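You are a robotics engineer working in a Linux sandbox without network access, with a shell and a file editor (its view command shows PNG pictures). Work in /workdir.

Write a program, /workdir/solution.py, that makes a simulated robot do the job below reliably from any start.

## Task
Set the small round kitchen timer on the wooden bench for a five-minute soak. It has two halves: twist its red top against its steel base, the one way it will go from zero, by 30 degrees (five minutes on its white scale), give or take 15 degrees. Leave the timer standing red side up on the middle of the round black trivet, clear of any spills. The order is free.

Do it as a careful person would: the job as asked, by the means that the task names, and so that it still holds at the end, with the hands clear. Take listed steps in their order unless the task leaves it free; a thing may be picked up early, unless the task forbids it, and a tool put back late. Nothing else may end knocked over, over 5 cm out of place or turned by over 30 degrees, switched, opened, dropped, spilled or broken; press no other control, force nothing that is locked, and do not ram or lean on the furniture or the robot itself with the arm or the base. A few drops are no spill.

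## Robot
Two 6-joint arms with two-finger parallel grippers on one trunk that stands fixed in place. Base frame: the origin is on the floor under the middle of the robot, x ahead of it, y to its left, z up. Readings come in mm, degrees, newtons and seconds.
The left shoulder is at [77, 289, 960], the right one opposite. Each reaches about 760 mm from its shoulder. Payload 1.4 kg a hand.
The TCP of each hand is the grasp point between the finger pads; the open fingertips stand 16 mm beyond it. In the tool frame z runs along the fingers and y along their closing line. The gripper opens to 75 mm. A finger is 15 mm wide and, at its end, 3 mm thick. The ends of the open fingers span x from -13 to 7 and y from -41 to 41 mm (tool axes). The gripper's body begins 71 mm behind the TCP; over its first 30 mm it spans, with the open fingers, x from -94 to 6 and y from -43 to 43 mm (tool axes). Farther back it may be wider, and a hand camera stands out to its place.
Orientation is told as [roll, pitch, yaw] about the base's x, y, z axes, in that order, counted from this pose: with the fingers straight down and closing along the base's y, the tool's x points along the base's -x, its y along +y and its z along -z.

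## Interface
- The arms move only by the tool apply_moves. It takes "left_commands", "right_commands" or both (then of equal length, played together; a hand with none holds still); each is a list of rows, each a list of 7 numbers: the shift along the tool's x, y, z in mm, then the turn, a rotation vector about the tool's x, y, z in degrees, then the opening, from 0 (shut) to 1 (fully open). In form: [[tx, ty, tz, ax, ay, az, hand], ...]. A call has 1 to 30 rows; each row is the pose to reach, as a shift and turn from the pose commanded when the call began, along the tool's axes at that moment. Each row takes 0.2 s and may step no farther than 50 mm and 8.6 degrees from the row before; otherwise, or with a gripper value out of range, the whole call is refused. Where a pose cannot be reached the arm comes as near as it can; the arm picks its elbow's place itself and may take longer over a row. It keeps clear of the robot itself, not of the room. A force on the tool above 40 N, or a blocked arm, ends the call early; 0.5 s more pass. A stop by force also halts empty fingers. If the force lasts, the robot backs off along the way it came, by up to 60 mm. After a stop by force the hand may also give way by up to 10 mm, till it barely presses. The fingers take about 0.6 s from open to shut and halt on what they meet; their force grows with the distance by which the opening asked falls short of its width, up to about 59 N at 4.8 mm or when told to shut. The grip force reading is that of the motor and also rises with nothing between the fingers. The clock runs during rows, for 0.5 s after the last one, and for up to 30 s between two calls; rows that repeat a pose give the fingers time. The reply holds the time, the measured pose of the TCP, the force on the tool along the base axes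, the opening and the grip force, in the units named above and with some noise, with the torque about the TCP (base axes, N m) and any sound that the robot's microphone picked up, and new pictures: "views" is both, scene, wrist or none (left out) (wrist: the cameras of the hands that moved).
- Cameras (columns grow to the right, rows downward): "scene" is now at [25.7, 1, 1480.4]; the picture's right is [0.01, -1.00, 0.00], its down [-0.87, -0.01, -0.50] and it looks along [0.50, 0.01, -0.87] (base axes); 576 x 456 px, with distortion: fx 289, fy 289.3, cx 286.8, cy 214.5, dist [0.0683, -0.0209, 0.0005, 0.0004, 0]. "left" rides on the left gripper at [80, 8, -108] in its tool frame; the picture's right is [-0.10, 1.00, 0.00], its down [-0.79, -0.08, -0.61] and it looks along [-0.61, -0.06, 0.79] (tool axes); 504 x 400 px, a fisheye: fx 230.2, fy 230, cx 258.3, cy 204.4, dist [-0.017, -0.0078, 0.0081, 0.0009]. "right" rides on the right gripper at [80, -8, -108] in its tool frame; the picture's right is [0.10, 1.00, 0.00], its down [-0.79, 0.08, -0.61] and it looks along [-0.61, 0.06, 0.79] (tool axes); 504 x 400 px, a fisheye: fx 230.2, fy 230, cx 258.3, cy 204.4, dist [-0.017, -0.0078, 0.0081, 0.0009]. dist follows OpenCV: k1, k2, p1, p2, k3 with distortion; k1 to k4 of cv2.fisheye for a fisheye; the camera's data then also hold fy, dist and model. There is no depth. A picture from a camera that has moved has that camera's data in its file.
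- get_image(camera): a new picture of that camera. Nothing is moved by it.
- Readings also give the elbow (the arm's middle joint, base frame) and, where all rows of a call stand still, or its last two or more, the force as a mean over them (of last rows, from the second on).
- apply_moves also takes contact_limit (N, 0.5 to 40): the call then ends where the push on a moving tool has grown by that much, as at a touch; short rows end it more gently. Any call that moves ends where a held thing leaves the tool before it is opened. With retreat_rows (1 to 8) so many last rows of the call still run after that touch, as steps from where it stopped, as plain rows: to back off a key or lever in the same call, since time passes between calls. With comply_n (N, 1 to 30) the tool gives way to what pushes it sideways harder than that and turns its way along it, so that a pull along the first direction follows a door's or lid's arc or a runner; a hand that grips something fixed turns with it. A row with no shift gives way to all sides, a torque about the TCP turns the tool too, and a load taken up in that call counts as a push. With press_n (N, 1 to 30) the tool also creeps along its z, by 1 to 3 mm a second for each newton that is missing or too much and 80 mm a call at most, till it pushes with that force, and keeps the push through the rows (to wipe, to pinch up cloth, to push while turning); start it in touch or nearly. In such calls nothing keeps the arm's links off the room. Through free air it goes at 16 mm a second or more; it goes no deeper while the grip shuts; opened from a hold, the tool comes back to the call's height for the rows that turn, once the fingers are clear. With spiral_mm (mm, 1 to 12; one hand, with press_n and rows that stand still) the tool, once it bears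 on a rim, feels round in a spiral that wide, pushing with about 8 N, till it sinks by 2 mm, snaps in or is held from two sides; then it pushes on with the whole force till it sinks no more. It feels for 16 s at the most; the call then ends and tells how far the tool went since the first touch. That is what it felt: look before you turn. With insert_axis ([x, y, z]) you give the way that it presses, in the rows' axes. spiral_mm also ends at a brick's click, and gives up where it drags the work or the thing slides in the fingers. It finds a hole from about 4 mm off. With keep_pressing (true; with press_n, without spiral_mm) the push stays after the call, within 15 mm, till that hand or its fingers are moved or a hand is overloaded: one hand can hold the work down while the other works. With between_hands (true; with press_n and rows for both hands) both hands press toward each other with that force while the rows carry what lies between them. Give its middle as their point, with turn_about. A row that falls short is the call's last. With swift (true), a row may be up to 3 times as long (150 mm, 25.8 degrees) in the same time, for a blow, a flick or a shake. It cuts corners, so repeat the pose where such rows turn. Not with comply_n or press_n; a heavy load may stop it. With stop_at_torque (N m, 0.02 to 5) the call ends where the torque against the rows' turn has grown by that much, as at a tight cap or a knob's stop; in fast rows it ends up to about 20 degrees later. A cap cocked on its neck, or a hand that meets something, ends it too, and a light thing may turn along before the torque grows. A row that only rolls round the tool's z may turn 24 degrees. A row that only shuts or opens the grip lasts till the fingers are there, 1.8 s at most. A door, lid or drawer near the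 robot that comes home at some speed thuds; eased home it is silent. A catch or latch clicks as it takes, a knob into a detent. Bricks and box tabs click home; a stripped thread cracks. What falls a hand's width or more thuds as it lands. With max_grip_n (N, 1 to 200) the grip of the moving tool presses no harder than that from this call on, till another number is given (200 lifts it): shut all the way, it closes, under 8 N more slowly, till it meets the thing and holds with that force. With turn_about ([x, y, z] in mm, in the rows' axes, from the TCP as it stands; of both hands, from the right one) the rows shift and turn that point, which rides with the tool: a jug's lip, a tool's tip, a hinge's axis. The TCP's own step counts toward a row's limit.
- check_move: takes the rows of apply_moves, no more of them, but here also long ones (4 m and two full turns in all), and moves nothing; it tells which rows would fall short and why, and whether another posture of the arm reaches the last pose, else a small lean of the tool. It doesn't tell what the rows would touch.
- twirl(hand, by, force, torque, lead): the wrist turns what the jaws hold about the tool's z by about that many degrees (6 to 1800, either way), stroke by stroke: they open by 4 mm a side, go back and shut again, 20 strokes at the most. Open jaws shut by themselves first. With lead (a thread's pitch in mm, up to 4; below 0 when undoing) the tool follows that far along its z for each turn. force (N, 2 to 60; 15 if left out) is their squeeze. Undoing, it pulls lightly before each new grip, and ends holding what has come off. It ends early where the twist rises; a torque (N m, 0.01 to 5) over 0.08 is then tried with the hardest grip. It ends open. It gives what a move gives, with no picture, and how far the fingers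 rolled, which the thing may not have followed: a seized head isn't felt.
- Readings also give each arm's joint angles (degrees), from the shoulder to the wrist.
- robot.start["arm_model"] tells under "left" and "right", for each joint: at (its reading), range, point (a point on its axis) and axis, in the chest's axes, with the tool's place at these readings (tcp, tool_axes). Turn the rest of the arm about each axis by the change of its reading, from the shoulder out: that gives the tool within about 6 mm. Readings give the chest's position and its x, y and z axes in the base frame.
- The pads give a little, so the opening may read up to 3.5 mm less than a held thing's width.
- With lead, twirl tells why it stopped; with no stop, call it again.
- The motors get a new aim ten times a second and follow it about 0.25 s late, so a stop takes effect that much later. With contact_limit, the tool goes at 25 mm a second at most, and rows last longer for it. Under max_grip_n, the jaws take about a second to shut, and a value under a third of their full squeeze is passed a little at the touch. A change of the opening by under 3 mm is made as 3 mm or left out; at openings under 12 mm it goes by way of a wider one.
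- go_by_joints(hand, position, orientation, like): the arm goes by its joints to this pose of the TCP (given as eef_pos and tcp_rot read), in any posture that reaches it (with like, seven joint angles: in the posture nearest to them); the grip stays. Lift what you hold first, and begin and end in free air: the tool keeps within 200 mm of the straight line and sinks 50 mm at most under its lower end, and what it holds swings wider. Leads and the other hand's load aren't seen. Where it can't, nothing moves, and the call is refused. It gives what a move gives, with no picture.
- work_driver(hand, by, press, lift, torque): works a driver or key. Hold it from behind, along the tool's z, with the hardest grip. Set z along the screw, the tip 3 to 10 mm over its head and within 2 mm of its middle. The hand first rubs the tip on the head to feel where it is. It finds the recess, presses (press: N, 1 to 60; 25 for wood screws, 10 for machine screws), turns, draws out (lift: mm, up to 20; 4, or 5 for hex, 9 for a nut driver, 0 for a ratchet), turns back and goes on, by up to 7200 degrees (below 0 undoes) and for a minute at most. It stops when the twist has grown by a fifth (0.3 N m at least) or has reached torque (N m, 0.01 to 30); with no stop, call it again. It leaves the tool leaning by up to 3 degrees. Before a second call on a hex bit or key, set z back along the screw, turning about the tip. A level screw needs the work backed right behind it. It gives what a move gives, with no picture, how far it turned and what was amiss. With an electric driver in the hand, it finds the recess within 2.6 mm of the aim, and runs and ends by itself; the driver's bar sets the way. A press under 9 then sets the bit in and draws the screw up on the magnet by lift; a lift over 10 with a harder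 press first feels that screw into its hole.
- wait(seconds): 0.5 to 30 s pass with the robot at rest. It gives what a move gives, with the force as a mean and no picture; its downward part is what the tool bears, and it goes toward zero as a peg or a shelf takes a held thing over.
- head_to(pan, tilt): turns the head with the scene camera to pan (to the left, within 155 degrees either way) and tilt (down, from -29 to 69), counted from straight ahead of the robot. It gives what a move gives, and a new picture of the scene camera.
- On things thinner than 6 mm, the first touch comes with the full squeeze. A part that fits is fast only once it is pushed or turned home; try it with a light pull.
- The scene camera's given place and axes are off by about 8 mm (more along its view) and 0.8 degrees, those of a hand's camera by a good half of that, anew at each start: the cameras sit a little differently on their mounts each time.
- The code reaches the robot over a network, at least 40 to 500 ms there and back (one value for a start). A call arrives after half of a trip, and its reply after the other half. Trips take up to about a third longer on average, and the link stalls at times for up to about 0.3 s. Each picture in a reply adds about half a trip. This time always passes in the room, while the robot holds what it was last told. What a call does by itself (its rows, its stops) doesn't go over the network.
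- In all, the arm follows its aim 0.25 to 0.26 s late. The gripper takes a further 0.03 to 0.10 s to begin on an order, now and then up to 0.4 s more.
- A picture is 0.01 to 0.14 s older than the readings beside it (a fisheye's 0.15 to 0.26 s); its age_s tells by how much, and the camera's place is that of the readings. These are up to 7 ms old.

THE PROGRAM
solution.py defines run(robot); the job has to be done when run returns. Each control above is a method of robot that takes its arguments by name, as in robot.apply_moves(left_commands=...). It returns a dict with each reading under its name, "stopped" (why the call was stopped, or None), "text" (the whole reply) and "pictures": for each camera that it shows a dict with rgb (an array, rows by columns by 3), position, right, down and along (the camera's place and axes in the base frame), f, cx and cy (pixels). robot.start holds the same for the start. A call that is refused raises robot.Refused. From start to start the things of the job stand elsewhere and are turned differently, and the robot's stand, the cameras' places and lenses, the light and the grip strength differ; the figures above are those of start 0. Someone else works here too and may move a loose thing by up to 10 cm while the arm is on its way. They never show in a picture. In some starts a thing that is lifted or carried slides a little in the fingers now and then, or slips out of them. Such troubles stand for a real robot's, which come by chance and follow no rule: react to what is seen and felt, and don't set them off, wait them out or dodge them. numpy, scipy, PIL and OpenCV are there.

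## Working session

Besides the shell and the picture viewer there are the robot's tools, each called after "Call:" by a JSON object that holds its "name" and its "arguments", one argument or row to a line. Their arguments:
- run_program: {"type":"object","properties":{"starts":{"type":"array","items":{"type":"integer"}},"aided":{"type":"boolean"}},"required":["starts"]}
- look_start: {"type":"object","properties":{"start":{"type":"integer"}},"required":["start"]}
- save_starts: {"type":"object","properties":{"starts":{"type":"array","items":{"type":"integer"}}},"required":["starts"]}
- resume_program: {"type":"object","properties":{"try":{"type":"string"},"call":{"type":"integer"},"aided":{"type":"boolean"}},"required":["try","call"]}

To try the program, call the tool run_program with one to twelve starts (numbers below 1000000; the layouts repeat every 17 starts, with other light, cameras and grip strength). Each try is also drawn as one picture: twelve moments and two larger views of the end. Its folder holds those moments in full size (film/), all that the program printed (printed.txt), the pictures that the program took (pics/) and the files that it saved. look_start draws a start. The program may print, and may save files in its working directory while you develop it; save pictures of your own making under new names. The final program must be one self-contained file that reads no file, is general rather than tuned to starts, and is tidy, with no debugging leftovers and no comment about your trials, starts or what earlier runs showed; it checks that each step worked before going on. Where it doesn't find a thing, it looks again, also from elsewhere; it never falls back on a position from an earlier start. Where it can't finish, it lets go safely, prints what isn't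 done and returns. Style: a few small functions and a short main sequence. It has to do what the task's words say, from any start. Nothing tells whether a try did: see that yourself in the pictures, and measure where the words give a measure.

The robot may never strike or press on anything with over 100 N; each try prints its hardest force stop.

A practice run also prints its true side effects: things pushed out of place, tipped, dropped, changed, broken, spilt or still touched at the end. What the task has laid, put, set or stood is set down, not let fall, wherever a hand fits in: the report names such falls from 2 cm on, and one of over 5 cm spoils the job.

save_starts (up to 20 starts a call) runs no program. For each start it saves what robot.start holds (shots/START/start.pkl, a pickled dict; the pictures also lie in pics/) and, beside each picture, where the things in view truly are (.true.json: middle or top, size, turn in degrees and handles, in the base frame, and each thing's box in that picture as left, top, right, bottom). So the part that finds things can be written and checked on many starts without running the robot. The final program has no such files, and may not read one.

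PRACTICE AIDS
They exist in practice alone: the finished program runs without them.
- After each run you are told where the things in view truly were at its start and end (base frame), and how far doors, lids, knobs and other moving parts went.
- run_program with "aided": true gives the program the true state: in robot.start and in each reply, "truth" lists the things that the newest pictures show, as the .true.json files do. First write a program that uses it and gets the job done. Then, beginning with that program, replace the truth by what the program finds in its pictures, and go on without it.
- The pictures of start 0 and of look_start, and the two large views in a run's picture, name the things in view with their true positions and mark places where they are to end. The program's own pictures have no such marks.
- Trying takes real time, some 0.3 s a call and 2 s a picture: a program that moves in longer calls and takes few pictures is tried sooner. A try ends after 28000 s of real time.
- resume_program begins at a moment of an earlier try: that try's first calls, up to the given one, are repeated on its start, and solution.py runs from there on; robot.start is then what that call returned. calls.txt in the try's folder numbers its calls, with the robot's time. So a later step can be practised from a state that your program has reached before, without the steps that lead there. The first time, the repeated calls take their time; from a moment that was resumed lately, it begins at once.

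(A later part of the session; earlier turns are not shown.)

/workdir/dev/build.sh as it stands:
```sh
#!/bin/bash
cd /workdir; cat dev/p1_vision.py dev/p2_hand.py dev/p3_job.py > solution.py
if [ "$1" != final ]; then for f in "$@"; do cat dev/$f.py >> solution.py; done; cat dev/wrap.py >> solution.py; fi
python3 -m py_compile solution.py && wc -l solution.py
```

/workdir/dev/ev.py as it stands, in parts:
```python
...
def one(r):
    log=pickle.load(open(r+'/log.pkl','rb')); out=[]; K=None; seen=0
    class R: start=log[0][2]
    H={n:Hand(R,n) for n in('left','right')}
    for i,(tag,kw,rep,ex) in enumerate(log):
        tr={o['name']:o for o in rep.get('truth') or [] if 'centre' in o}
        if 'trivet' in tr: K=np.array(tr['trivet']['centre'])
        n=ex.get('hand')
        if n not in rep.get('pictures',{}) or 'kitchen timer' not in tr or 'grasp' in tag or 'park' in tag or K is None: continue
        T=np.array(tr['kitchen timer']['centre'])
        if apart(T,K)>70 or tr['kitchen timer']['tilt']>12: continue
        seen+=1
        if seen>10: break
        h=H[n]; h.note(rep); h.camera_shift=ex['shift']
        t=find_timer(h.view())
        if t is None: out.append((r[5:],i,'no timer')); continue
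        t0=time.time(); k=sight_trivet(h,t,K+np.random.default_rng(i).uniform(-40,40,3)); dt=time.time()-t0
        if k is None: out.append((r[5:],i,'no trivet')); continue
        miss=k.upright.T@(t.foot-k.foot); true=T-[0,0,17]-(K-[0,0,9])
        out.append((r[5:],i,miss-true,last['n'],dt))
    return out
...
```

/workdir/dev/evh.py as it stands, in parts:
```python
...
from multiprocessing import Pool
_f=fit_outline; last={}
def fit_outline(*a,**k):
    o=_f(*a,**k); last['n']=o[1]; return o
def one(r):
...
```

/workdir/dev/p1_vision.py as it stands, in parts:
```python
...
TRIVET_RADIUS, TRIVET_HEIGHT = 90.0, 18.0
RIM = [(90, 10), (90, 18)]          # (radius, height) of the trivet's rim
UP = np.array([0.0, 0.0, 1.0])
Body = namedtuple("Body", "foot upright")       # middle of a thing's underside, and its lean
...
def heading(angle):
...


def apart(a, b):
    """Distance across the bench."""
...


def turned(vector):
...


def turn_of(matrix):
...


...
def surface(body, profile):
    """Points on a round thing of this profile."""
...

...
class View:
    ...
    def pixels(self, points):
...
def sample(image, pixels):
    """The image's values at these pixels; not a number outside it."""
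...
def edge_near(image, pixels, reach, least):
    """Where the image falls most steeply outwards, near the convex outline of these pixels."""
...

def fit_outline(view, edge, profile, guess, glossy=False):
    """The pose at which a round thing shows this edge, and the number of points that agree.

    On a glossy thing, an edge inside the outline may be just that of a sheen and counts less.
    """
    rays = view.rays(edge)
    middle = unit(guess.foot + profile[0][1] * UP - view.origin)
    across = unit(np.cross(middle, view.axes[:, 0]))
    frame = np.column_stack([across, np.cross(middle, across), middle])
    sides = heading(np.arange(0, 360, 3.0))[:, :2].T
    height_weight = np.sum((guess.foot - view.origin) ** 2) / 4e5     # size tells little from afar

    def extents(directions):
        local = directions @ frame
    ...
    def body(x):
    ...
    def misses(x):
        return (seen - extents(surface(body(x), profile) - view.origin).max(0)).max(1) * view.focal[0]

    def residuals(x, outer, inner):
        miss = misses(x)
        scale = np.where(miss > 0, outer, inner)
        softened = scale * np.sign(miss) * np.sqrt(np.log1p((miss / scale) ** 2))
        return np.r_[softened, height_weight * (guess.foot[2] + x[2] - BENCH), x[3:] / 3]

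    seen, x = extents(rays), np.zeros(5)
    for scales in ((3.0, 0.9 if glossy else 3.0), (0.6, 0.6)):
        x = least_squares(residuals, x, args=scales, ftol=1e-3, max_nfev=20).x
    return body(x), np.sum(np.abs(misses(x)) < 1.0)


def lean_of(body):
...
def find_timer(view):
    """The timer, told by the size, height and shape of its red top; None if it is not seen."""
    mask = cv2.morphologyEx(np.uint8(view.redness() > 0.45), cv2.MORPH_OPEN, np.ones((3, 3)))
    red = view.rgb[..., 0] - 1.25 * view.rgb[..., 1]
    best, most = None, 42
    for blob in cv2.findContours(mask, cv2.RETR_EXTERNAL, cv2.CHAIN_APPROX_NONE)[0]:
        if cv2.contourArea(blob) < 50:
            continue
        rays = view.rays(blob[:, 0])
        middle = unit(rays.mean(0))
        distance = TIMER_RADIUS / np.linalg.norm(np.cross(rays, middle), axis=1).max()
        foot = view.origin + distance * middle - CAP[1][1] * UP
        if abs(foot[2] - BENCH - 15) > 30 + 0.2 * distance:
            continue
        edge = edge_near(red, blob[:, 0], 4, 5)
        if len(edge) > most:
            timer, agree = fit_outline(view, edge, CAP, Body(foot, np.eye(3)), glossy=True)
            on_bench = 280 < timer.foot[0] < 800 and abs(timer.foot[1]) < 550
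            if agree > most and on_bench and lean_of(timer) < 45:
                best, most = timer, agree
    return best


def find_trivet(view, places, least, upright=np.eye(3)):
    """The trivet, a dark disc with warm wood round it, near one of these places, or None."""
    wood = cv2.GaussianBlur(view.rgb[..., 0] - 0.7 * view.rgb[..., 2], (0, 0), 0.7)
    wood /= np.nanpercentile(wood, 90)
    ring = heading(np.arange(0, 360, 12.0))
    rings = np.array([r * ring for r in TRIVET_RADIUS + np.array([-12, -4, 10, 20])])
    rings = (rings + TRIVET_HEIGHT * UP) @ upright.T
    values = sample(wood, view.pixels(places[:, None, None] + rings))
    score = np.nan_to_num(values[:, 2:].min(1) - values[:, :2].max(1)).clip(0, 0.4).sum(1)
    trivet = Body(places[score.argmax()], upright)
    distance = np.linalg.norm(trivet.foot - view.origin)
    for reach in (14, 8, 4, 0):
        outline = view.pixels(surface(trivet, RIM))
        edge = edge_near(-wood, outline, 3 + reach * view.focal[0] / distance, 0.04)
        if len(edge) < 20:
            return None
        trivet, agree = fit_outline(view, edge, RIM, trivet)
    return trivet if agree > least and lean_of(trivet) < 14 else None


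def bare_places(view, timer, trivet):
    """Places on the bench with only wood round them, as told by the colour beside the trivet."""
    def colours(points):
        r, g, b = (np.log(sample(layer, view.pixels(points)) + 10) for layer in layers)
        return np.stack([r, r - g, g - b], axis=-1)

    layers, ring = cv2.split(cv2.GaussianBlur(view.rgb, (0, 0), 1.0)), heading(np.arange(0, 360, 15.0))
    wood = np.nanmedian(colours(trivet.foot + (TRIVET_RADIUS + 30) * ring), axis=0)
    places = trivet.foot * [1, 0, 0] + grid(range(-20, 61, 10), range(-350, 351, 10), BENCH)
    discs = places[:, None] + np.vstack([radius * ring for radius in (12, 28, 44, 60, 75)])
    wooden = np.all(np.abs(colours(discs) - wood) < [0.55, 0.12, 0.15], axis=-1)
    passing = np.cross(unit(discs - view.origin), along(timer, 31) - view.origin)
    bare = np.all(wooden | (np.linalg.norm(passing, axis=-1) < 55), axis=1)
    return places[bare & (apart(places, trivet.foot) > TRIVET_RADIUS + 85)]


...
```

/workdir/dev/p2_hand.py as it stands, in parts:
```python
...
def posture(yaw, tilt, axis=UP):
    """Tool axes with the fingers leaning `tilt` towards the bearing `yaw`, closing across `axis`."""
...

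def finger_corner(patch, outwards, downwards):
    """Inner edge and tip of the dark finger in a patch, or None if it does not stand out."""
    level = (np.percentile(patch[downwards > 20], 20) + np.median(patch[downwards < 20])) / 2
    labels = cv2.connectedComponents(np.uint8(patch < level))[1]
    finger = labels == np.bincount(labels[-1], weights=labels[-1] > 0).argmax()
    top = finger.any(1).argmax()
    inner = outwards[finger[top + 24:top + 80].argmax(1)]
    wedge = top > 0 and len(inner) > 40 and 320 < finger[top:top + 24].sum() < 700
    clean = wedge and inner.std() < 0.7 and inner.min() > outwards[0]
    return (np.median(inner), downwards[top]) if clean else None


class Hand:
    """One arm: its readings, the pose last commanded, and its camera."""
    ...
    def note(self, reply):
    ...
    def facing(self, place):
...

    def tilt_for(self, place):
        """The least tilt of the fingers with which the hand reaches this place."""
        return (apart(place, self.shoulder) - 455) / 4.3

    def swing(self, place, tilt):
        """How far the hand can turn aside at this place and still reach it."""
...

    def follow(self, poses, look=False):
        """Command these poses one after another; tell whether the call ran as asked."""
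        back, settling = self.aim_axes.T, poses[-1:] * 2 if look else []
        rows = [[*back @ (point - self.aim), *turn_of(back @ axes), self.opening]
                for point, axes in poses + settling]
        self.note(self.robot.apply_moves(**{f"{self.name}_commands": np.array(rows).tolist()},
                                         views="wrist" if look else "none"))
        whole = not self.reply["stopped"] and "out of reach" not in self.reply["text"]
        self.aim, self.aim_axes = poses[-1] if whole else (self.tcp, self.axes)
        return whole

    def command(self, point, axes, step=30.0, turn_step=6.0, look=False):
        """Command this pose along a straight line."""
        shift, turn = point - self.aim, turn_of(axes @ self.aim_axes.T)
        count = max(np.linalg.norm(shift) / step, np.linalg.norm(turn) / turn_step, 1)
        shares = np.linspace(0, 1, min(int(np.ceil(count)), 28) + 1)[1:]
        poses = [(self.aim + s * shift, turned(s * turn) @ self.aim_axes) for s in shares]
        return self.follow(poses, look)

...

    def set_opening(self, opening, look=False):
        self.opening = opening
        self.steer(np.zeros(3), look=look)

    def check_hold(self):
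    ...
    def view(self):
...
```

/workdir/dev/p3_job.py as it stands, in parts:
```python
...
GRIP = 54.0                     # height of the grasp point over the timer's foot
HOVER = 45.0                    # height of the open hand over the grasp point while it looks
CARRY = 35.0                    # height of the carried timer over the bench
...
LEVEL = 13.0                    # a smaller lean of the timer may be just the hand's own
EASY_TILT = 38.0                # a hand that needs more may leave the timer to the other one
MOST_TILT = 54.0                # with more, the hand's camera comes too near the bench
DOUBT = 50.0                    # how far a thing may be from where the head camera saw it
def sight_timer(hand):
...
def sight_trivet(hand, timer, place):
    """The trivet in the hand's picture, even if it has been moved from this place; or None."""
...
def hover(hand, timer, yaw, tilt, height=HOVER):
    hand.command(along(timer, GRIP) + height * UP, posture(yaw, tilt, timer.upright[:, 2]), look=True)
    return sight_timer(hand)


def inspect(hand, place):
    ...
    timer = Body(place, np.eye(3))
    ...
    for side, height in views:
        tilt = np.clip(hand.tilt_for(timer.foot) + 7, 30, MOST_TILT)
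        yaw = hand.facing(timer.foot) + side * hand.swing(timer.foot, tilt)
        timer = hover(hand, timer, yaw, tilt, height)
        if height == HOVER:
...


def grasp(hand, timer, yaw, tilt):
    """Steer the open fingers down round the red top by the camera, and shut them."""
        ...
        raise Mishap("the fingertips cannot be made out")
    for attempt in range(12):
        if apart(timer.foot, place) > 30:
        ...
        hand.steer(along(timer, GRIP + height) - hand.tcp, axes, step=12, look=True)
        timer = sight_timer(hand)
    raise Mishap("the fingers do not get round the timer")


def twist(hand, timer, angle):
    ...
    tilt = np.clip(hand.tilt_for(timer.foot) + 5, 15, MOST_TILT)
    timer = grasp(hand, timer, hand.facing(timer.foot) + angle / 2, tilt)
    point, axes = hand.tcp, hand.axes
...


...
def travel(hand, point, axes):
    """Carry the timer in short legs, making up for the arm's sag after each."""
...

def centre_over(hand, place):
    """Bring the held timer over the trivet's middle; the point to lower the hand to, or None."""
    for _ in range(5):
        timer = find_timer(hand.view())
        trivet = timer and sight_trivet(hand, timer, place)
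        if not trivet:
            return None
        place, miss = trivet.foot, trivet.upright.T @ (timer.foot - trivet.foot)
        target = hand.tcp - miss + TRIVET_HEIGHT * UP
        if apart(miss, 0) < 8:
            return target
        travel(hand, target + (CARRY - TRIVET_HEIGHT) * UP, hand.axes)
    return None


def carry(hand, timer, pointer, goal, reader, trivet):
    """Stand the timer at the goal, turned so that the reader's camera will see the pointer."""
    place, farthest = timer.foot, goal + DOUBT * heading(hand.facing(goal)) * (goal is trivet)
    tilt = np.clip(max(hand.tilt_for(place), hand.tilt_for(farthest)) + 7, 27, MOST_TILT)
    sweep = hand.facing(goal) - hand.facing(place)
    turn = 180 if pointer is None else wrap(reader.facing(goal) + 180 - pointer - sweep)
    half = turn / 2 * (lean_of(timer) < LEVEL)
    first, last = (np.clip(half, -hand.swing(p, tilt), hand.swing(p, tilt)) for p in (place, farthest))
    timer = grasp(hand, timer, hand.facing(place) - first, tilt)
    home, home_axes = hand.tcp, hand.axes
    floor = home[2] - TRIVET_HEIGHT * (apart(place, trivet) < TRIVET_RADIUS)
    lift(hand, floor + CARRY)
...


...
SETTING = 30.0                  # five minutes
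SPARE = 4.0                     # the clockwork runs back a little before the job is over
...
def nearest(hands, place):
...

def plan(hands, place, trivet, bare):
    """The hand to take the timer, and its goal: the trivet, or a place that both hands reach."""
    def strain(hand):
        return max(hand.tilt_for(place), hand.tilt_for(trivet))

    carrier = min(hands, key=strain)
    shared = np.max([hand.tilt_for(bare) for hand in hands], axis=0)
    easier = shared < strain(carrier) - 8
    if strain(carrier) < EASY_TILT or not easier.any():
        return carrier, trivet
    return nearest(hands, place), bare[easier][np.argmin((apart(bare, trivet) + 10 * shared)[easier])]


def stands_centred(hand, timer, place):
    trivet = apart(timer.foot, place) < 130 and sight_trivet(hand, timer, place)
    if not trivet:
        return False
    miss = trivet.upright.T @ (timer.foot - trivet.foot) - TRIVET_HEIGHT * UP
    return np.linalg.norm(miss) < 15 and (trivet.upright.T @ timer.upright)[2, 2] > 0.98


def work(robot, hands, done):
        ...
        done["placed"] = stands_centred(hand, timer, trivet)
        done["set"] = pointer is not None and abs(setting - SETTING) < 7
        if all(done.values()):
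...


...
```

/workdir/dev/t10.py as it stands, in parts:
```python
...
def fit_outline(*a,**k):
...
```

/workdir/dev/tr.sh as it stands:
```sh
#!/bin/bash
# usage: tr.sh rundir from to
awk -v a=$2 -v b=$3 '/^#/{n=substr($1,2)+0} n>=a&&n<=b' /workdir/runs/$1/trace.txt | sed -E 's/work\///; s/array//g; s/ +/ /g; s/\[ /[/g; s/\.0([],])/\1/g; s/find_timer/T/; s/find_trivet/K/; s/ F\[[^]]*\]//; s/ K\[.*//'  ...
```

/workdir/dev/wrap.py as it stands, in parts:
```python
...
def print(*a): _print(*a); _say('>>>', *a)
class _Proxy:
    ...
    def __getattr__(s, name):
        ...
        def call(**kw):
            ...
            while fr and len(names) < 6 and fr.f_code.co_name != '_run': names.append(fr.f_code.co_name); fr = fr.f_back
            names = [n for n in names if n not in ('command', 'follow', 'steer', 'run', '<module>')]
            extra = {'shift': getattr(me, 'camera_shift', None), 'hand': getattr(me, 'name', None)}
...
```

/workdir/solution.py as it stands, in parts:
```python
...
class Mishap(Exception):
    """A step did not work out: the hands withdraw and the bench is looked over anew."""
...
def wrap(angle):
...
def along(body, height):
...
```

```bash
cd /workdir; nproc; cat > dev/evt.py <<'P'
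import sys,pickle,glob,time,os
os.environ['OMP_NUM_THREADS']='1'; os.environ['OPENBLAS_NUM_THREADS']='1'
exec(open('dev/p1_vision.py').read()+open('dev/p2_hand.py').read()+open('dev/p3_job.py').read())
cv2.setNumThreads(1)
np.set_printoptions(precision=1,suppress=True,linewidth=200)
from multiprocessing import Pool
def one(r):
    log=pickle.load(open(r+'/log.pkl','rb')); out=[]
    class R: start=log[0][2]
    H={n:Hand(R,n) for n in('left','right')}
    for i,(tag,kw,rep,ex) in enumerate(log[:170]):
        tr={o['name']:o for o in rep.get('truth') or [] if 'centre' in o}
        n=ex.get('hand')
        if n not in rep.get('pictures',{}) or 'kitchen timer' not in tr or 'park' in tag or 'overviews' in tag or ex['shift'] is None: continue
        T=np.array(tr['kitchen timer']['centre'])-[0,0,17]
        if tr['kitchen timer']['tilt']>12: continue
        h=H[n]; h.note(rep); h.camera_shift=ex['shift']
        t0=time.time(); t=find_timer(h.view()); dt=time.time()-t0
        out.append([r[5:],i,n,T,None if t is None else t.foot-T,dt,None if t is None else turn_of(t.upright)[:2]])
    for o in out:
        near=[q[4] for q in out if q[2]==o[2] and q[4] is not None and apart(q[3],o[3])<40]
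        o.append(None if o[4] is None or len(near)<3 else o[4]-np.median(near,0))
    return out
runs=[r for g in sys.argv[1:] for r in sorted(glob.glob('runs/'+g)) if os.path.exists(r+'/log.pkl')]
with Pool(4) as p: res=sum(p.map(one,runs,1),[])
print(len(res),'missed',[(x[0],x[1]) for x in res if x[4] is None]); ok=[x for x in res if x[7] is not None]; e=np.array([x[7] for x in ok])
print('sd',e.std(0).round(2),'>6:',(np.linalg.norm(e,axis=1)>6).sum(),'>10:',(np.linalg.norm(e,axis=1)>10).sum(),'dt %.2f'%np.mean([x[5] for x in res]))
for x in sorted(ok,key=lambda x:-np.linalg.norm(x[7]))[:12]: print(x[0],x[1],x[7],x[6])
P
time python3 dev/evt.py '011*' '012*' '015*' '017*' '018*' | cut -c1-600
```

```text
2
1151 missed []
sd [2.4 2.6 1.2] >6: 84 >10: 28 dt 0.06
011_start17 5 [-32.8  -3.8  -1.2] [ 0.5 -1.1]
011_start25 31 [-27.7  -6.3  -1.3] [ 3.7 -3.8]
018_start36 89 [-3.6 22.6  1.4] [-0.5 -1.4]
018_start36 38 [-4.6 21.6  1. ] [-0.4 -1.2]
018_start36 109 [-3.6 20.6  1. ] [-0.7 -1.5]
018_start36 42 [-5.9 20.1  0.2] [-0.  -0.3]
018_start36 94 [-4.1 19.7  1.1] [-0.8 -1.3]
011_start25 32 [ 7.6 12.8 -6.4] [ 5. -5.]
011_start20 17 [-7.1 10.2 -0.6] [-4.5  1.7]
015_start20 4 [10.6 -6.3  0.6] [-2.3 -2.7]
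018_start29 54 [-5.1 -4.9  9.2] [ 3.7 -6.3]
012_start20 40 [ 9.9 -6.   0.3] [-3.  -2.6]
real	0m19.577s
user	0m34.286s
sys	0m2.320s
```

```bash
cd /workdir; dev/tr.sh 011_start17 4 6; dev/tr.sh 011_start25 30 33; python3 - <<'P'
p='/workdir/dev/p1_vision.py'; s=open(p).read()
s=s.replace('''def fit_outline(view, edge, profile, guess, glossy=False):
    """The pose at which a round thing shows this edge, and the number of points that agree.

    On a glossy thing, an edge inside the outline may be just that of a sheen and counts less.
    """
''','''def fit_outline(view, edge, profile, guess):
    """The pose at which a round thing shows this edge, and the number of points that agree.

    Stray points may lie inside the outline (a sheen) or outside it (a thing behind); both are tried.
    """
''')
s=s.replace('''    seen, x = extents(rays), np.zeros(5)
    for scales in ((3.0, 0.9 if glossy else 3.0), (0.6, 0.6)):
        x = least_squares(residuals, x, args=scales, ftol=1e-3, max_nfev=20).x
    return body(x), np.sum(np.abs(misses(x)) < 1.0)
''','''    def fit(*scales):
        x = np.zeros(5)
        for stage in (scales, (0.6, 0.6)):
            x = least_squares(residuals, x, args=stage, ftol=1e-3, max_nfev=20).x
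        return body(x), np.sum(np.abs(misses(x)) < 1.0)

    seen = extents(rays)
    return max(fit(3.0, 0.9), fit(0.9, 3.0), key=lambda result: result[1])
''')
s=s.replace(', Body(foot, np.eye(3)), glossy=True)',', Body(foot, np.eye(3)))')
open(p,'w').write(s)
P
sed -i 's/Pool(4)/Pool(2)/' dev/evt.py dev/ev.py dev/evh.py; python3 dev/evt.py '011*' '012*' '015*' '017*' '018*' | cut -c1-600;  python3 dev/ev.py '011*' '012*' '015*' '017*' '018*' | cut -c1-600; python3 dev/t10.py 018_start36:17 '[483.5,-120.1,742.2]' | cut -c1-250
```

```text
#4 inspect/hover t11.3 r p[375.4 21.1 885.4] r[0.6 -29.9 44.7] lag[-0.9 0.3 1.5] w74.9 dial 0.0 base [380, 21, 757] yaw 91.0 tilt 0 | T (([381.5, 21.8, 740.7]), ([0.9, -1.5]))
#5 inspect/hover t13.0 r p[381.2 22.9 846.6] r[0. -30.5 44.9] lag[1.1 2. 7. ] w74.9 dial 0.0 base [453, 28, 757] yaw 92.0 tilt 0 | T (([422.4, 25. , 741.3]), ([0.5, -1.1])) | read_dial None
#6 inspect/hover t16.3 r p[422.5 25. 844.8] r[-1.8 -30.1 100.6] lag[1.2 0.5 4.5] w74.9 dial 0.0 base [453, 28, 757] yaw 92.0 tilt 0 | T (([456.7, 31.9, 743. ]), ([3.5, -0.9])) | read_dial None


#30 twist/grasp/hover t54.3 r p[465.8 20.9 854. ] r[-2.2 -19.1 56.6] lag[2.3 -1.1 4.2] w75.0 dial 0.0 base [464, 6, 757] yaw -60.0 tilt 0 | T (([468.1, 25.8, 747.5]), ([3.7, -3.5]))
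#31 twist/grasp t56.0 r p[462.6 21.2 838.9] r[-1.4 -18.3 57. ] lag[2.3 -0.1 6.9] w75.0 dial 0.0 base [491, 13, 757] yaw -60.0 tilt 0 | T (([467.2, 25.6, 747.6]), ([3.7, -3.8]))
#32 twist/grasp t57.8 r p[462.8 21.9 814.9] r[-1.4 -18.2 57. ] lag[2.2 0.5 8.5] w75.0 dial 0.0 base [534, 25, 757] yaw -60.0 tilt 0 | T (([544.5, 55.9, 747. ]), ([5., -5.])) |>>> Trouble: the timer has been moved
#33 survey/park/let_go t58.8 r p[463.3 21.4 815.4] r[-1.5 -18.2 57. ] lag[0.5 -0.5 0.5] w75.0 dial 0.0 base [534, 25, 757] yaw -60.0 tilt 0

1151 missed []
sd [2.4 2.2 1.2] >6: 76 >10: 24 dt 0.05
011_start17 5 [-32.8  -3.8  -1.2] [ 0.5 -1.1]
011_start25 31 [-27.7  -6.3  -1.3] [ 3.7 -3.8]
011_start25 32 [ 7.6 12.8 -6.4] [ 5. -5.]
011_start20 17 [-7.1 10.2 -0.6] [-4.5  1.7]
015_start20 4 [10.6 -6.3  0.6] [-2.3 -2.7]
012_start14 21 [10.5 -5.3 -3.2] [-4.1  2.1]
018_start29 54 [-5.1 -4.9  9.2] [ 3.7 -6.3]
012_start20 40 [ 9.9 -6.   0.3] [-3.  -2.6]
018_start29 55 [-6.3 -2.9  9.3] [ 4.1 -6.3]
015_start20 6 [ 8.4 -7.6  1. ] [-1.8 -3.3]
012_start14 20 [ 9.3 -5.7 -3. ] [-5.3  0.4]
018_start37 21 [ 8.2 -7.5  0.8] [-2.6 -3.4]
[('012_start20', 21, 'no trivet')]
222 mean [0.8 0.  2.2] sd [2.2 1.4 1.4] max [11.5  4.7  5.8] agree [31 33 35 36 36 37 37 37 38 38 38 39] dt 0.11
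('018_start36', 148, array([-11.5,   4.4,   1.8]), np.int64(42))
('012_start20', 56, array([11.2, -2.4, -1. ]), np.int64(44))
('012_start20', 93, array([ 7.3, -0.1, -5.8]), np.int64(45))
('012_start14', 21, array([ 7.4, -3.4,  1.2]), np.int64(47))
('012_start20', 92, array([ 5.4, -1.1, -5.3]), np.int64(54))
('012_start20', 166, array([ 7.1,  1.5, -2.3]), np.int64(42))
   fit 86 66 [ 478.8 -117.8  775.9] [0.9 0.3 0. ]
[[493.5, -130.1, 740.0], [483.5, -130.1, 740.0], [483.5, -120.1, 740.0], [473.5, -120.1, 740.0]] [6.1 5.7 5.5 4.3]
   fit 64 40 [ 483.7 -120.8  742.1] [-1.3  0.4 -0. ]
   fit 48 42 [ 483.8 -120.6  742.1] [-1.4  0.3 -0. ]
   fit 48 42 [ 483.8 -120.6  742.1] [-1.4  0.3 -0. ]
   fit 48 40 [ 483.7 -120.6  742.1] [-1.4  0.3 -0. ]
Body(foot=array([ 483.7, -120.6,  742.1]), upright=array([[ 1.,  0.,  0.],
       [-0.,  1.,  0.],
       [-0., -0.,  1.]]))
```

```bash
cd /workdir; sed -i 's/default_rng(i)/default_rng(i+1000*int(os.environ.get("SEED",0)))/; s/if seen>10: break/if seen>12: break/' dev/ev.py; for s in 1 2 3; do SEED=$s python3 dev/ev.py '011*' '012*' '013*' '015*' '017*' '018*' | cut -c1-400 | head -5; done; python3 dev/t8.py 012_start20:21 018_start36:148 012_start20:56 012_start20:93 | cut -c1-100
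```

```text
[('012_start20', 56, 'no trivet')]
235 mean [0.8 0.  2.3] sd [2.2 1.4 1.4] max [12.4  4.6  5.7] agree [31 33 36 37 37 37 38 38 38 38 38 39] dt 0.11
('012_start20', 21, array([12.4, -3.3, -2.8]), np.int64(45))
('018_start36', 148, array([-11.5,   4.4,   1.8]), np.int64(40))
('012_start20', 93, array([ 7.3, -0.1, -5.7]), np.int64(46))
[('012_start20', 21, 'no trivet'), ('012_start20', 56, 'no trivet')]
234 mean [0.7 0.  2.3] sd [2.1 1.4 1.3] max [11.6  4.7  5.7] agree [31 33 36 36 37 37 38 38 38 38 38 39] dt 0.11
('018_start36', 148, array([-11.6,   4.5,   1.8]), np.int64(40))
('012_start20', 93, array([ 7.7,  0.1, -5.7]), np.int64(45))
('012_start14', 21, array([ 7.5, -3.3,  1.2]), np.int64(46))
[('012_start20', 56, 'no trivet')]
235 mean [0.8 0.  2.3] sd [2.2 1.4 1.4] max [12.4  4.6  5.7] agree [31 33 36 36 37 37 37 37 38 38 38 38] dt 0.11
('012_start20', 21, array([12.4, -3.2, -2.8]), np.int64(44))
('018_start36', 148, array([-11.5,   4.4,   1.8]), np.int64(42))
('012_start20', 93, array([ 7.3, -0.2, -5.7]), np.int64(44))
012_start20:21
   fit 90 0 [ 1716.6 -1041.5   740.1] [-0. -0.  0.]
   fit 70 47 [ 552.5 -112.7  779.1] [-3.9  3.6  0. ]
   fit 49 22 [ 571.9 -124.3  757.8] [-2.5  1.8 -0. ]
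   fit 41 22 [ 567.5 -121.8  758.8] [-3.5  2.  -0. ]
   fit 33 22 [ 565.7 -122.3  758.9] [-3.1  1.3 -0. ]
   fit 26 21 [ 565.9 -123.4  758.8] [-2.7  1.4 -0. ]
False
018_start36:148
   fit 85 69 [ 471.1 -113.8  777.7] [1.3 2.6 0. ]
   fit 50 43 [ 483.4 -120.2  742.1] [-1.5  0.2 -0. ]
   fit 45 41 [ 483.5 -120.3  742.1] [-1.6  0.1 -0. ]
   fit 45 41 [ 483.5 -120.3  742.1] [-1.5  0.2 -0. ]
   fit 45 40 [ 483.5 -120.3  742.1] [-1.6  0.1 -0. ]
True
012_start20:56
   fit 90 0 [ 1678.8 -1012.    740.1] [-0.  0.  0.]
   fit 70 49 [ 554.7 -109.7  781. ] [-3.6  2.8  0. ]
   fit 49 20 [ 594.1 -127.1  754.3] [-2.1  4.   0.1]
   fit 39 20 [ 583.6 -127.4  757.4] [-1.1  3.   0.1]
   fit 35 20 [ 581.5 -127.9  758.4] [-0.2  2.6  0.1]
   fit 31 24 [ 582.4 -127.2  757.3] [-1.4  2.9  0.1]
False
012_start20:93
   fit 90 0 [ 1804.4 -1105.1   740.1] [-0. -0.  0.]
   fit 69 48 [ 553.3 -110.8  785.3] [-4.  3.  0.]
   fit 45 28 [569.2 -99.5 747.8] [ -7.1 -10.1  -0.5]
   fit 31 29 [570.7 -97.9 744. ] [ -6.  -12.1  -0.8]
   fit 33 30 [570.1 -98.5 744.4] [ -5.8 -12.2  -0.8]
   fit 33 30 [570.2 -98.4 744.1] [ -5.7 -12.2  -0.8]
True
```

View /workdir/dev/v.png

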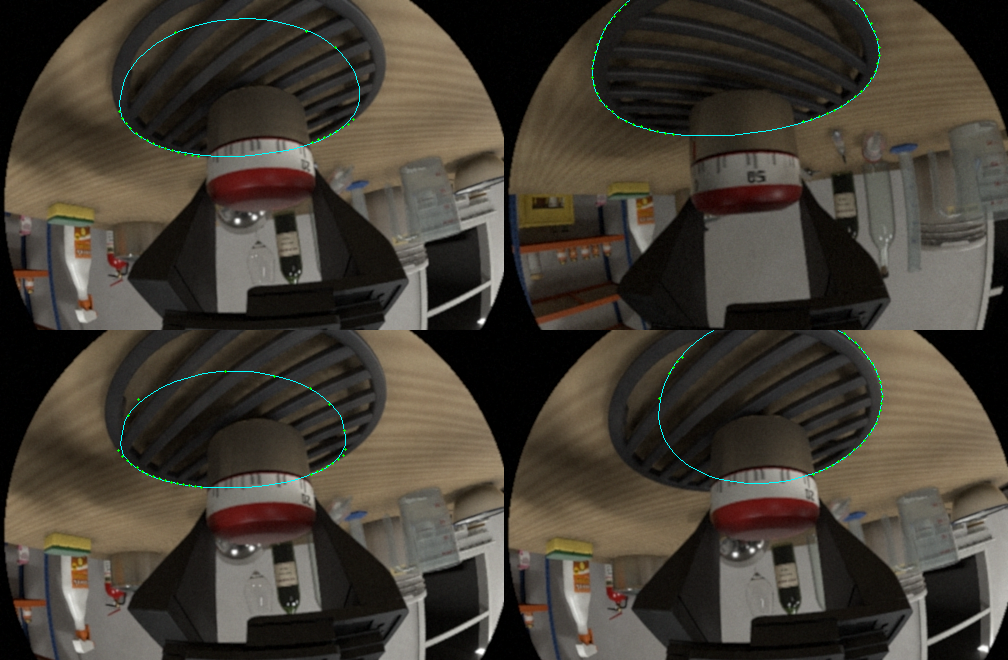

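```bash
cd /workdir; python3 - <<'P'
p='/workdir/dev/p1_vision.py'; s=open(p).read()
a=s.index('def find_trivet'); b=s.index('def bare_places')
s=s[:a]+'''def fit_rim(view, dark, trivet):
    """Draw a guess of the trivet to the edge of the dark disc; also tell how many points agree."""
    distance = np.linalg.norm(trivet.foot - view.origin)
    for reach in (20, 10, 4, 0):
        outline = view.pixels(surface(trivet, RIM))
        edge = edge_near(dark, outline, 3 + reach * view.focal[0] / distance, 0.04)
        if len(edge) < 20:
            return trivet, 0
        trivet, agree = fit_outline(view, edge, RIM, trivet)
    return trivet, agree * (lean_of(trivet) < 14)


def find_trivet(view, places, least, upright=np.eye(3)):
    """The trivet, a dark disc with warm wood round it, near one of these places, or None."""
    wood = cv2.GaussianBlur(view.rgb[..., 0] - 0.7 * view.rgb[..., 2], (0, 0), 0.7)
    wood /= np.nanpercentile(wood, 90)
    ring = heading(np.arange(0, 360, 12.0))
    rings = np.array([r * ring for r in TRIVET_RADIUS + np.array([-12, -4, 10, 20])])
    rings = (rings + TRIVET_HEIGHT * UP) @ upright.T
    values = sample(wood, view.pixels(places[:, None, None] + rings))
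    score = np.nan_to_num(values[:, 2:].min(1) - values[:, :2].max(1)).clip(0, 0.4).sum(1)
    fits = []
    for _ in range(4):
        place = places[score.argmax()]
        score[np.linalg.norm(places - place, axis=1) < 19] = 0
        fits.append(fit_rim(view, -wood, Body(place, upright)))
    trivet, agree = max(fits, key=lambda fit: fit[1])
    return trivet if agree > least else None


'''+s[b:]
open(p,'w').write(s)
p='/workdir/dev/ev.py'; s=open(p).read()
s=s.replace('''_f=fit_outline; last={}
def fit_outline(*a,**k):
    o=_f(*a,**k); last['n']=o[1]; return o''','''_f=fit_rim; last={'n':0}
def fit_rim(*a,**k):
    o=_f(*a,**k); last['n']=max(last['n'],int(o[1])); return o
cv2.setNumThreads(1)''').replace("t0=time.time(); k=sight","last['n']=0; t=t._replace(upright=turned(np.r_[np.random.default_rng(i+7).normal(0,float(os.environ.get('NOISE',0)),2),0])@t.upright); t0=time.time(); k=sight")
open(p,'w').write(s)
P
cat dev/evh.py; for s in 1 2; do SEED=$s python3 dev/ev.py '011*' '012*' '013*' '015*' '017*' '018*' | cut -c1-400 | head -5; done; NOISE=2.5 python3 dev/ev.py '011*' '012*' '013*' '015*' '017*' '018*' | cut -c1-400 | head -8
```

```text
import sys,pickle,glob,time,os,json
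os.environ['OMP_NUM_THREADS']='1'; os.environ['OPENBLAS_NUM_THREADS']='1'
exec(open('dev/p1_vision.py').read()+open('dev/p2_hand.py').read()+open('dev/p3_job.py').read())
np.set_printoptions(precision=1,suppress=True,linewidth=200)
from multiprocessing import Pool
_f=fit_outline; last={}
def fit_outline(*a,**k):
    o=_f(*a,**k); last['n']=o[1]; return o
def one(r):
    log=pickle.load(open(r+'/log.pkl','rb')); out=[]
    L=[(i,l[2]) for i,l in enumerate(log) if 'scene' in l[2].get('pictures',{}) and 'survey' in l[0]]
    for i,rep in L[:1]+L[1:][-1:]:
        tr={o['name']:o for o in rep.get('truth') or [] if 'centre' in o}
        if 'trivet' not in tr or 'kitchen timer' not in tr or tr['kitchen timer']['tilt']>30: continue
        v=View(rep['pictures']['scene']); t=find_timer(v)
        k=find_trivet(v,grid(range(330, 760, 10), range(-450, 451, 10), BENCH),55)
        if not t or not k: out.append((r[5:],i,'timer' if k else 'trivet')); continue
        K=np.array(tr['trivet']['centre']); T=np.array(tr['kitchen timer']['centre'])
        out.append((r[5:],i,np.r_[(k.foot-K)[:2],(t.foot-k.foot-T+K)[:2]],last['n'],len(bare_places(v,t,k))))
    return out
runs=[r for g in sys.argv[1:] for r in sorted(glob.glob('runs/'+g))]
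with Pool(2) as p: res=sum(p.map(one,runs),[])
ok=[x for x in res if len(x)>3]
print([x for x in res if len(x)==3]); e=np.array([x[2] for x in ok]); a=np.array([x[3] for x in ok])
print(len(ok),'mean',e.mean(0),'sd',e.std(0),'max',abs(e).max(0),'agree',np.sort(a)[:12],'bare',sorted(x[4] for x in ok)[:8])
[]
236 mean [0.8 0.  2.2] sd [2.3 1.4 1.4] max [12.4  4.7  5.7] agree [31 33 36 37 37 38 38 38 38 38 39 39] dt 0.28
('012_start20', 21, array([12.4, -3.3, -2.8]), 45)
('018_start36', 148, array([-11.6,   4.4,   1.8]), 42)
('012_start20', 56, array([11.2, -2.4, -1. ]), 44)
[]
236 mean [0.8 0.  2.2] sd [2.3 1.4 1.4] max [12.5  4.6  5.8] agree [31 33 36 37 37 38 38 38 38 38 38 39] dt 0.29
('012_start20', 21, array([12.5, -3.3, -2.8]), 46)
('018_start36', 148, array([-11.5,   4.4,   1.7]), 42)
('012_start20', 56, array([11.2, -2.4, -1. ]), 44)
[]
236 mean [0.8 0.  2.2] sd [2.3 1.4 1.4] max [12.4  4.6  5.7] agree [31 33 36 37 37 37 37 37 38 38 38 39] dt 0.27
('012_start20', 21, array([12.4, -3.2, -2.8]), 44)
('018_start36', 148, array([-11.5,   4.4,   1.8]), 44)
('012_start20', 56, array([11.2, -2.3, -1. ]), 44)
('012_start20', 93, array([ 7.3, -0.1, -5.7]), 44)
('012_start14', 21, array([ 7.4, -3.4,  1.2]), 47)
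('012_start20', 129, array([ 6.2, -1.3, -4.3]), 49)
```

```bash
cd /workdir; cp dev/p3_job.py dev/p3_a1.py; cp dev/p2_hand.py dev/p2_a1.py; python3 - <<'P'
p='/workdir/dev/p2_hand.py'; s=open(p).read()
a=s.index('    def tilt_for'); b=s.index('    def follow')
s=s[:a]+'''    def tilt_for(self, place, beyond=0.0):
        """The least tilt of the fingers with which the hand reaches this place, or so far beyond."""
        return (apart(place, self.shoulder) + beyond - 455) / 4.3

'''+s[b:]
a=s.index('    def command'); b=s.index('    def set_opening')
s=s[:a]+'''    def line_to(self, point, axes, step=30.0, turn_step=6.0):
        shift, turn = point - self.aim, turn_of(axes @ self.aim_axes.T)
        count = max(np.linalg.norm(shift) / step, np.linalg.norm(turn) / turn_step, 1)
        shares = np.linspace(0, 1, min(int(np.ceil(count)), 24) + 1)[1:]
        return [(self.aim + s * shift, turned(s * turn) @ self.aim_axes) for s in shares]

    def command(self, point, axes, look=False, **steps):
        return self.follow(self.line_to(point, axes, **steps), look)

    def approach(self, point, axes):
        """Come to this pose from above, so that the arm lags the same way each time, and look."""
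        descent = [(point + height * UP, axes) for height in (30, 20, 10, 0)]
        self.follow(self.line_to(*descent[0]) + descent, look=True)

    def corrected(self, shift, axes=None):
        """The pose to command so that the hand, as it is read, shifts thus and takes these axes."""
        turn = np.eye(3) if axes is None else axes @ self.axes.T
        return self.aim + shift, turn @ self.aim_axes

    def steer(self, shift, axes=None, **how):
        return self.command(*self.corrected(shift, axes), **how)

'''+s[b:]
s=s.replace('''def finger_corner''','''def swing(need, tilt):
    """How far a hand of this tilt can turn aside where its reach alone needs that much tilt."""
    return min(np.degrees(np.arccos(np.clip((need + 3) / tilt, 0, 1))), 58)


def finger_corner''')
open(p,'w').write(s)

p='/workdir/dev/p3_job.py'; s=open(p).read()
s=s.replace('''HOVER = 45.0 ''','''TOP_GRIP = 57.5                 # the same, with the fingertips well clear of the steel base
HOVER = 45.0 ''')
s=s.replace('EASY_TILT = 38.0','EASY_TILT = 40.0')
s=s.replace('''    hand.command(along(timer, GRIP) + height * UP, posture(yaw, tilt, timer.upright[:, 2]), look=True)
''','''    hand.approach(along(timer, GRIP) + height * UP, posture(yaw, tilt, timer.upright[:, 2]))
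''')
s=s.replace('''        tilt = np.clip(hand.tilt_for(timer.foot) + 7, 30, MOST_TILT)
        yaw = hand.facing(timer.foot) + side * hand.swing(timer.foot, tilt)
''','''        need = hand.tilt_for(timer.foot)
        tilt = np.clip(need + 7, 30, MOST_TILT)
        yaw = hand.facing(timer.foot) + side * swing(need, tilt)
''')
s=s.replace('def grasp(hand, timer, yaw, tilt):','def grasp(hand, timer, yaw, tilt, grip):')
a=s.index('    for attempt in range(12):'); b=s.index('        timer = sight_timer(hand)\n    raise')
s=s[:a]+'''    for attempt in range(8):
        if apart(timer.foot, place) > 30:
            raise Mishap("the timer has been moved")
        miss = timer.upright.T @ (hand.tcp - timer.foot) - grip * UP
        aside, above = apart(miss, 0), miss[2]
        if aside < 4 + attempt / 3 and abs(above) < 2 + attempt / 5:
            hand.set_opening(0.0)
            hand.check_hold()
            return timer
        height = 35 if aside > 7 or attempt == 0 else 0
        axes = posture(yaw, tilt, timer.upright[:, 2]) if attempt == 0 else None
        hand.approach(*hand.corrected(along(timer, grip + height) - hand.tcp, axes))
'''+s[b:]
s=s.replace('hand.facing(timer.foot) + angle / 2, tilt)','hand.facing(timer.foot) + angle / 2, tilt, TOP_GRIP)')
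a=s.index('def centre_over'); b=s.index('    home, home_axes')
s=s[:a]+'''def centre_over(hand, place):
    """Bring the held timer over the trivet's middle; the point to lower the hand to, or None."""
    target = None
    for _ in range(5):
        timer = find_timer(hand.view())
        trivet = timer and sight_trivet(hand, timer, place)
        if trivet:
            place = trivet.foot
            target = hand.tcp - trivet.upright.T @ (timer.foot - place) + TRIVET_HEIGHT * UP
        if target is None or apart(target, hand.tcp) < 10:
            return target
        travel(hand, target + (CARRY - TRIVET_HEIGHT) * UP, hand.axes)
    return None


def carry(hand, timer, pointer, goal, reader, trivet):
    """Stand the timer at the goal, turned so that the reader's camera will see the pointer."""
    place = timer.foot
    needs = hand.tilt_for(place), hand.tilt_for(goal, DOUBT * (goal is trivet))
    tilt = np.clip(max(needs) + 7, 27, MOST_TILT)
    sweep = hand.facing(goal) - hand.facing(place)
    turn = 180 if pointer is None else wrap(reader.facing(goal) + 180 - pointer - sweep)
    half = turn / 2 * (lean_of(timer) < LEVEL)
    first, last = (np.clip(half, -swing(need, tilt), swing(need, tilt)) for need in needs)
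    timer = grasp(hand, timer, hand.facing(place) - first, tilt, GRIP)
'''+s[b:]
a=s.index('def plan'); b=s.index('def stands_centred')
s=s[:a]+'''def plan(hands, place, trivet, bare):
    """The hand to take the timer, and its goal: the trivet, or a bare place for handing it over."""
    def strain(hand, start, goal):
        return np.maximum(hand.tilt_for(start), hand.tilt_for(goal, DOUBT * (goal is trivet)))

    giver, taker = nearest(hands, place), nearest(hands, trivet)
    if apart(place, trivet) < TRIVET_RADIUS:
        return taker, trivet
    carrier = min(hands, key=lambda hand: strain(hand, place, trivet))
    direct = strain(carrier, place, trivet)
    relayed = np.maximum(strain(giver, place, bare), strain(taker, bare, trivet))
    easier = relayed < direct - 8
    if direct < EASY_TILT or not easier.any():
        return carrier, trivet
    return giver, bare[easier][np.argmin((apart(bare, trivet) + 10 * relayed)[easier])]


'''+s[b:]
s=s.replace('abs(setting - SETTING) < 7','abs(setting - SETTING - SPARE / 2) < 6')
open(p,'w').write(s)
P
dev/build.sh; grep -n "swing" solution.py; sed -i "s/('command', 'follow', 'steer',/('command', 'follow', 'steer', 'approach',/" dev/wrap.py; dev/build.sh
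```

```text
730 solution.py
282:def swing(need, tilt):
468:        yaw = hand.facing(timer.foot) + side * swing(need, tilt)
568:    first, last = (np.clip(half, -swing(need, tilt), swing(need, tilt)) for need in needs)
730 solution.py
```

Call:
{"name": "run_program", "arguments": {
  "starts": [29],
  "aided": true
}}

```text
start 29: the program ran to its end; ended at 126 s after 56 calls; force stops 0; side effects: none; picture: runs/019_start29/film.png
truly, at the start (base frame, mm): dial middle [572.0, 48.0, 788.0], turned to 0.0 degrees (shut 0.0, open 355.0); kitchen timer middle [572.0, 48.0, 757.0], turned -43.0 degrees; trivet top [484.0, -170.0, 758.0], turned -26.0 degrees; trivet middle [484.0, -170.0, 749.0], turned -26.0 degrees
truly, at the end (base frame, mm): dial middle [487.0, -165.0, 806.0], turned to 31.8 degrees (shut 0.0, open 355.0); kitchen timer middle [487.0, -165.0, 775.0], turned -73.0 degrees; trivet top [484.0, -170.0, 758.0], turned -26.0 degrees; trivet middle [484.0, -170.0, 749.0], turned -26.0 degrees
truly, parts that move: dial turns from 0 (shut) to 355 (open) degrees: 0 at the start, 0 to 33 on the way, 31.8 at the end
Trouble: the fingers do not get round the timer
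The timer is set to five minutes and stands on the middle of the trivet.
```

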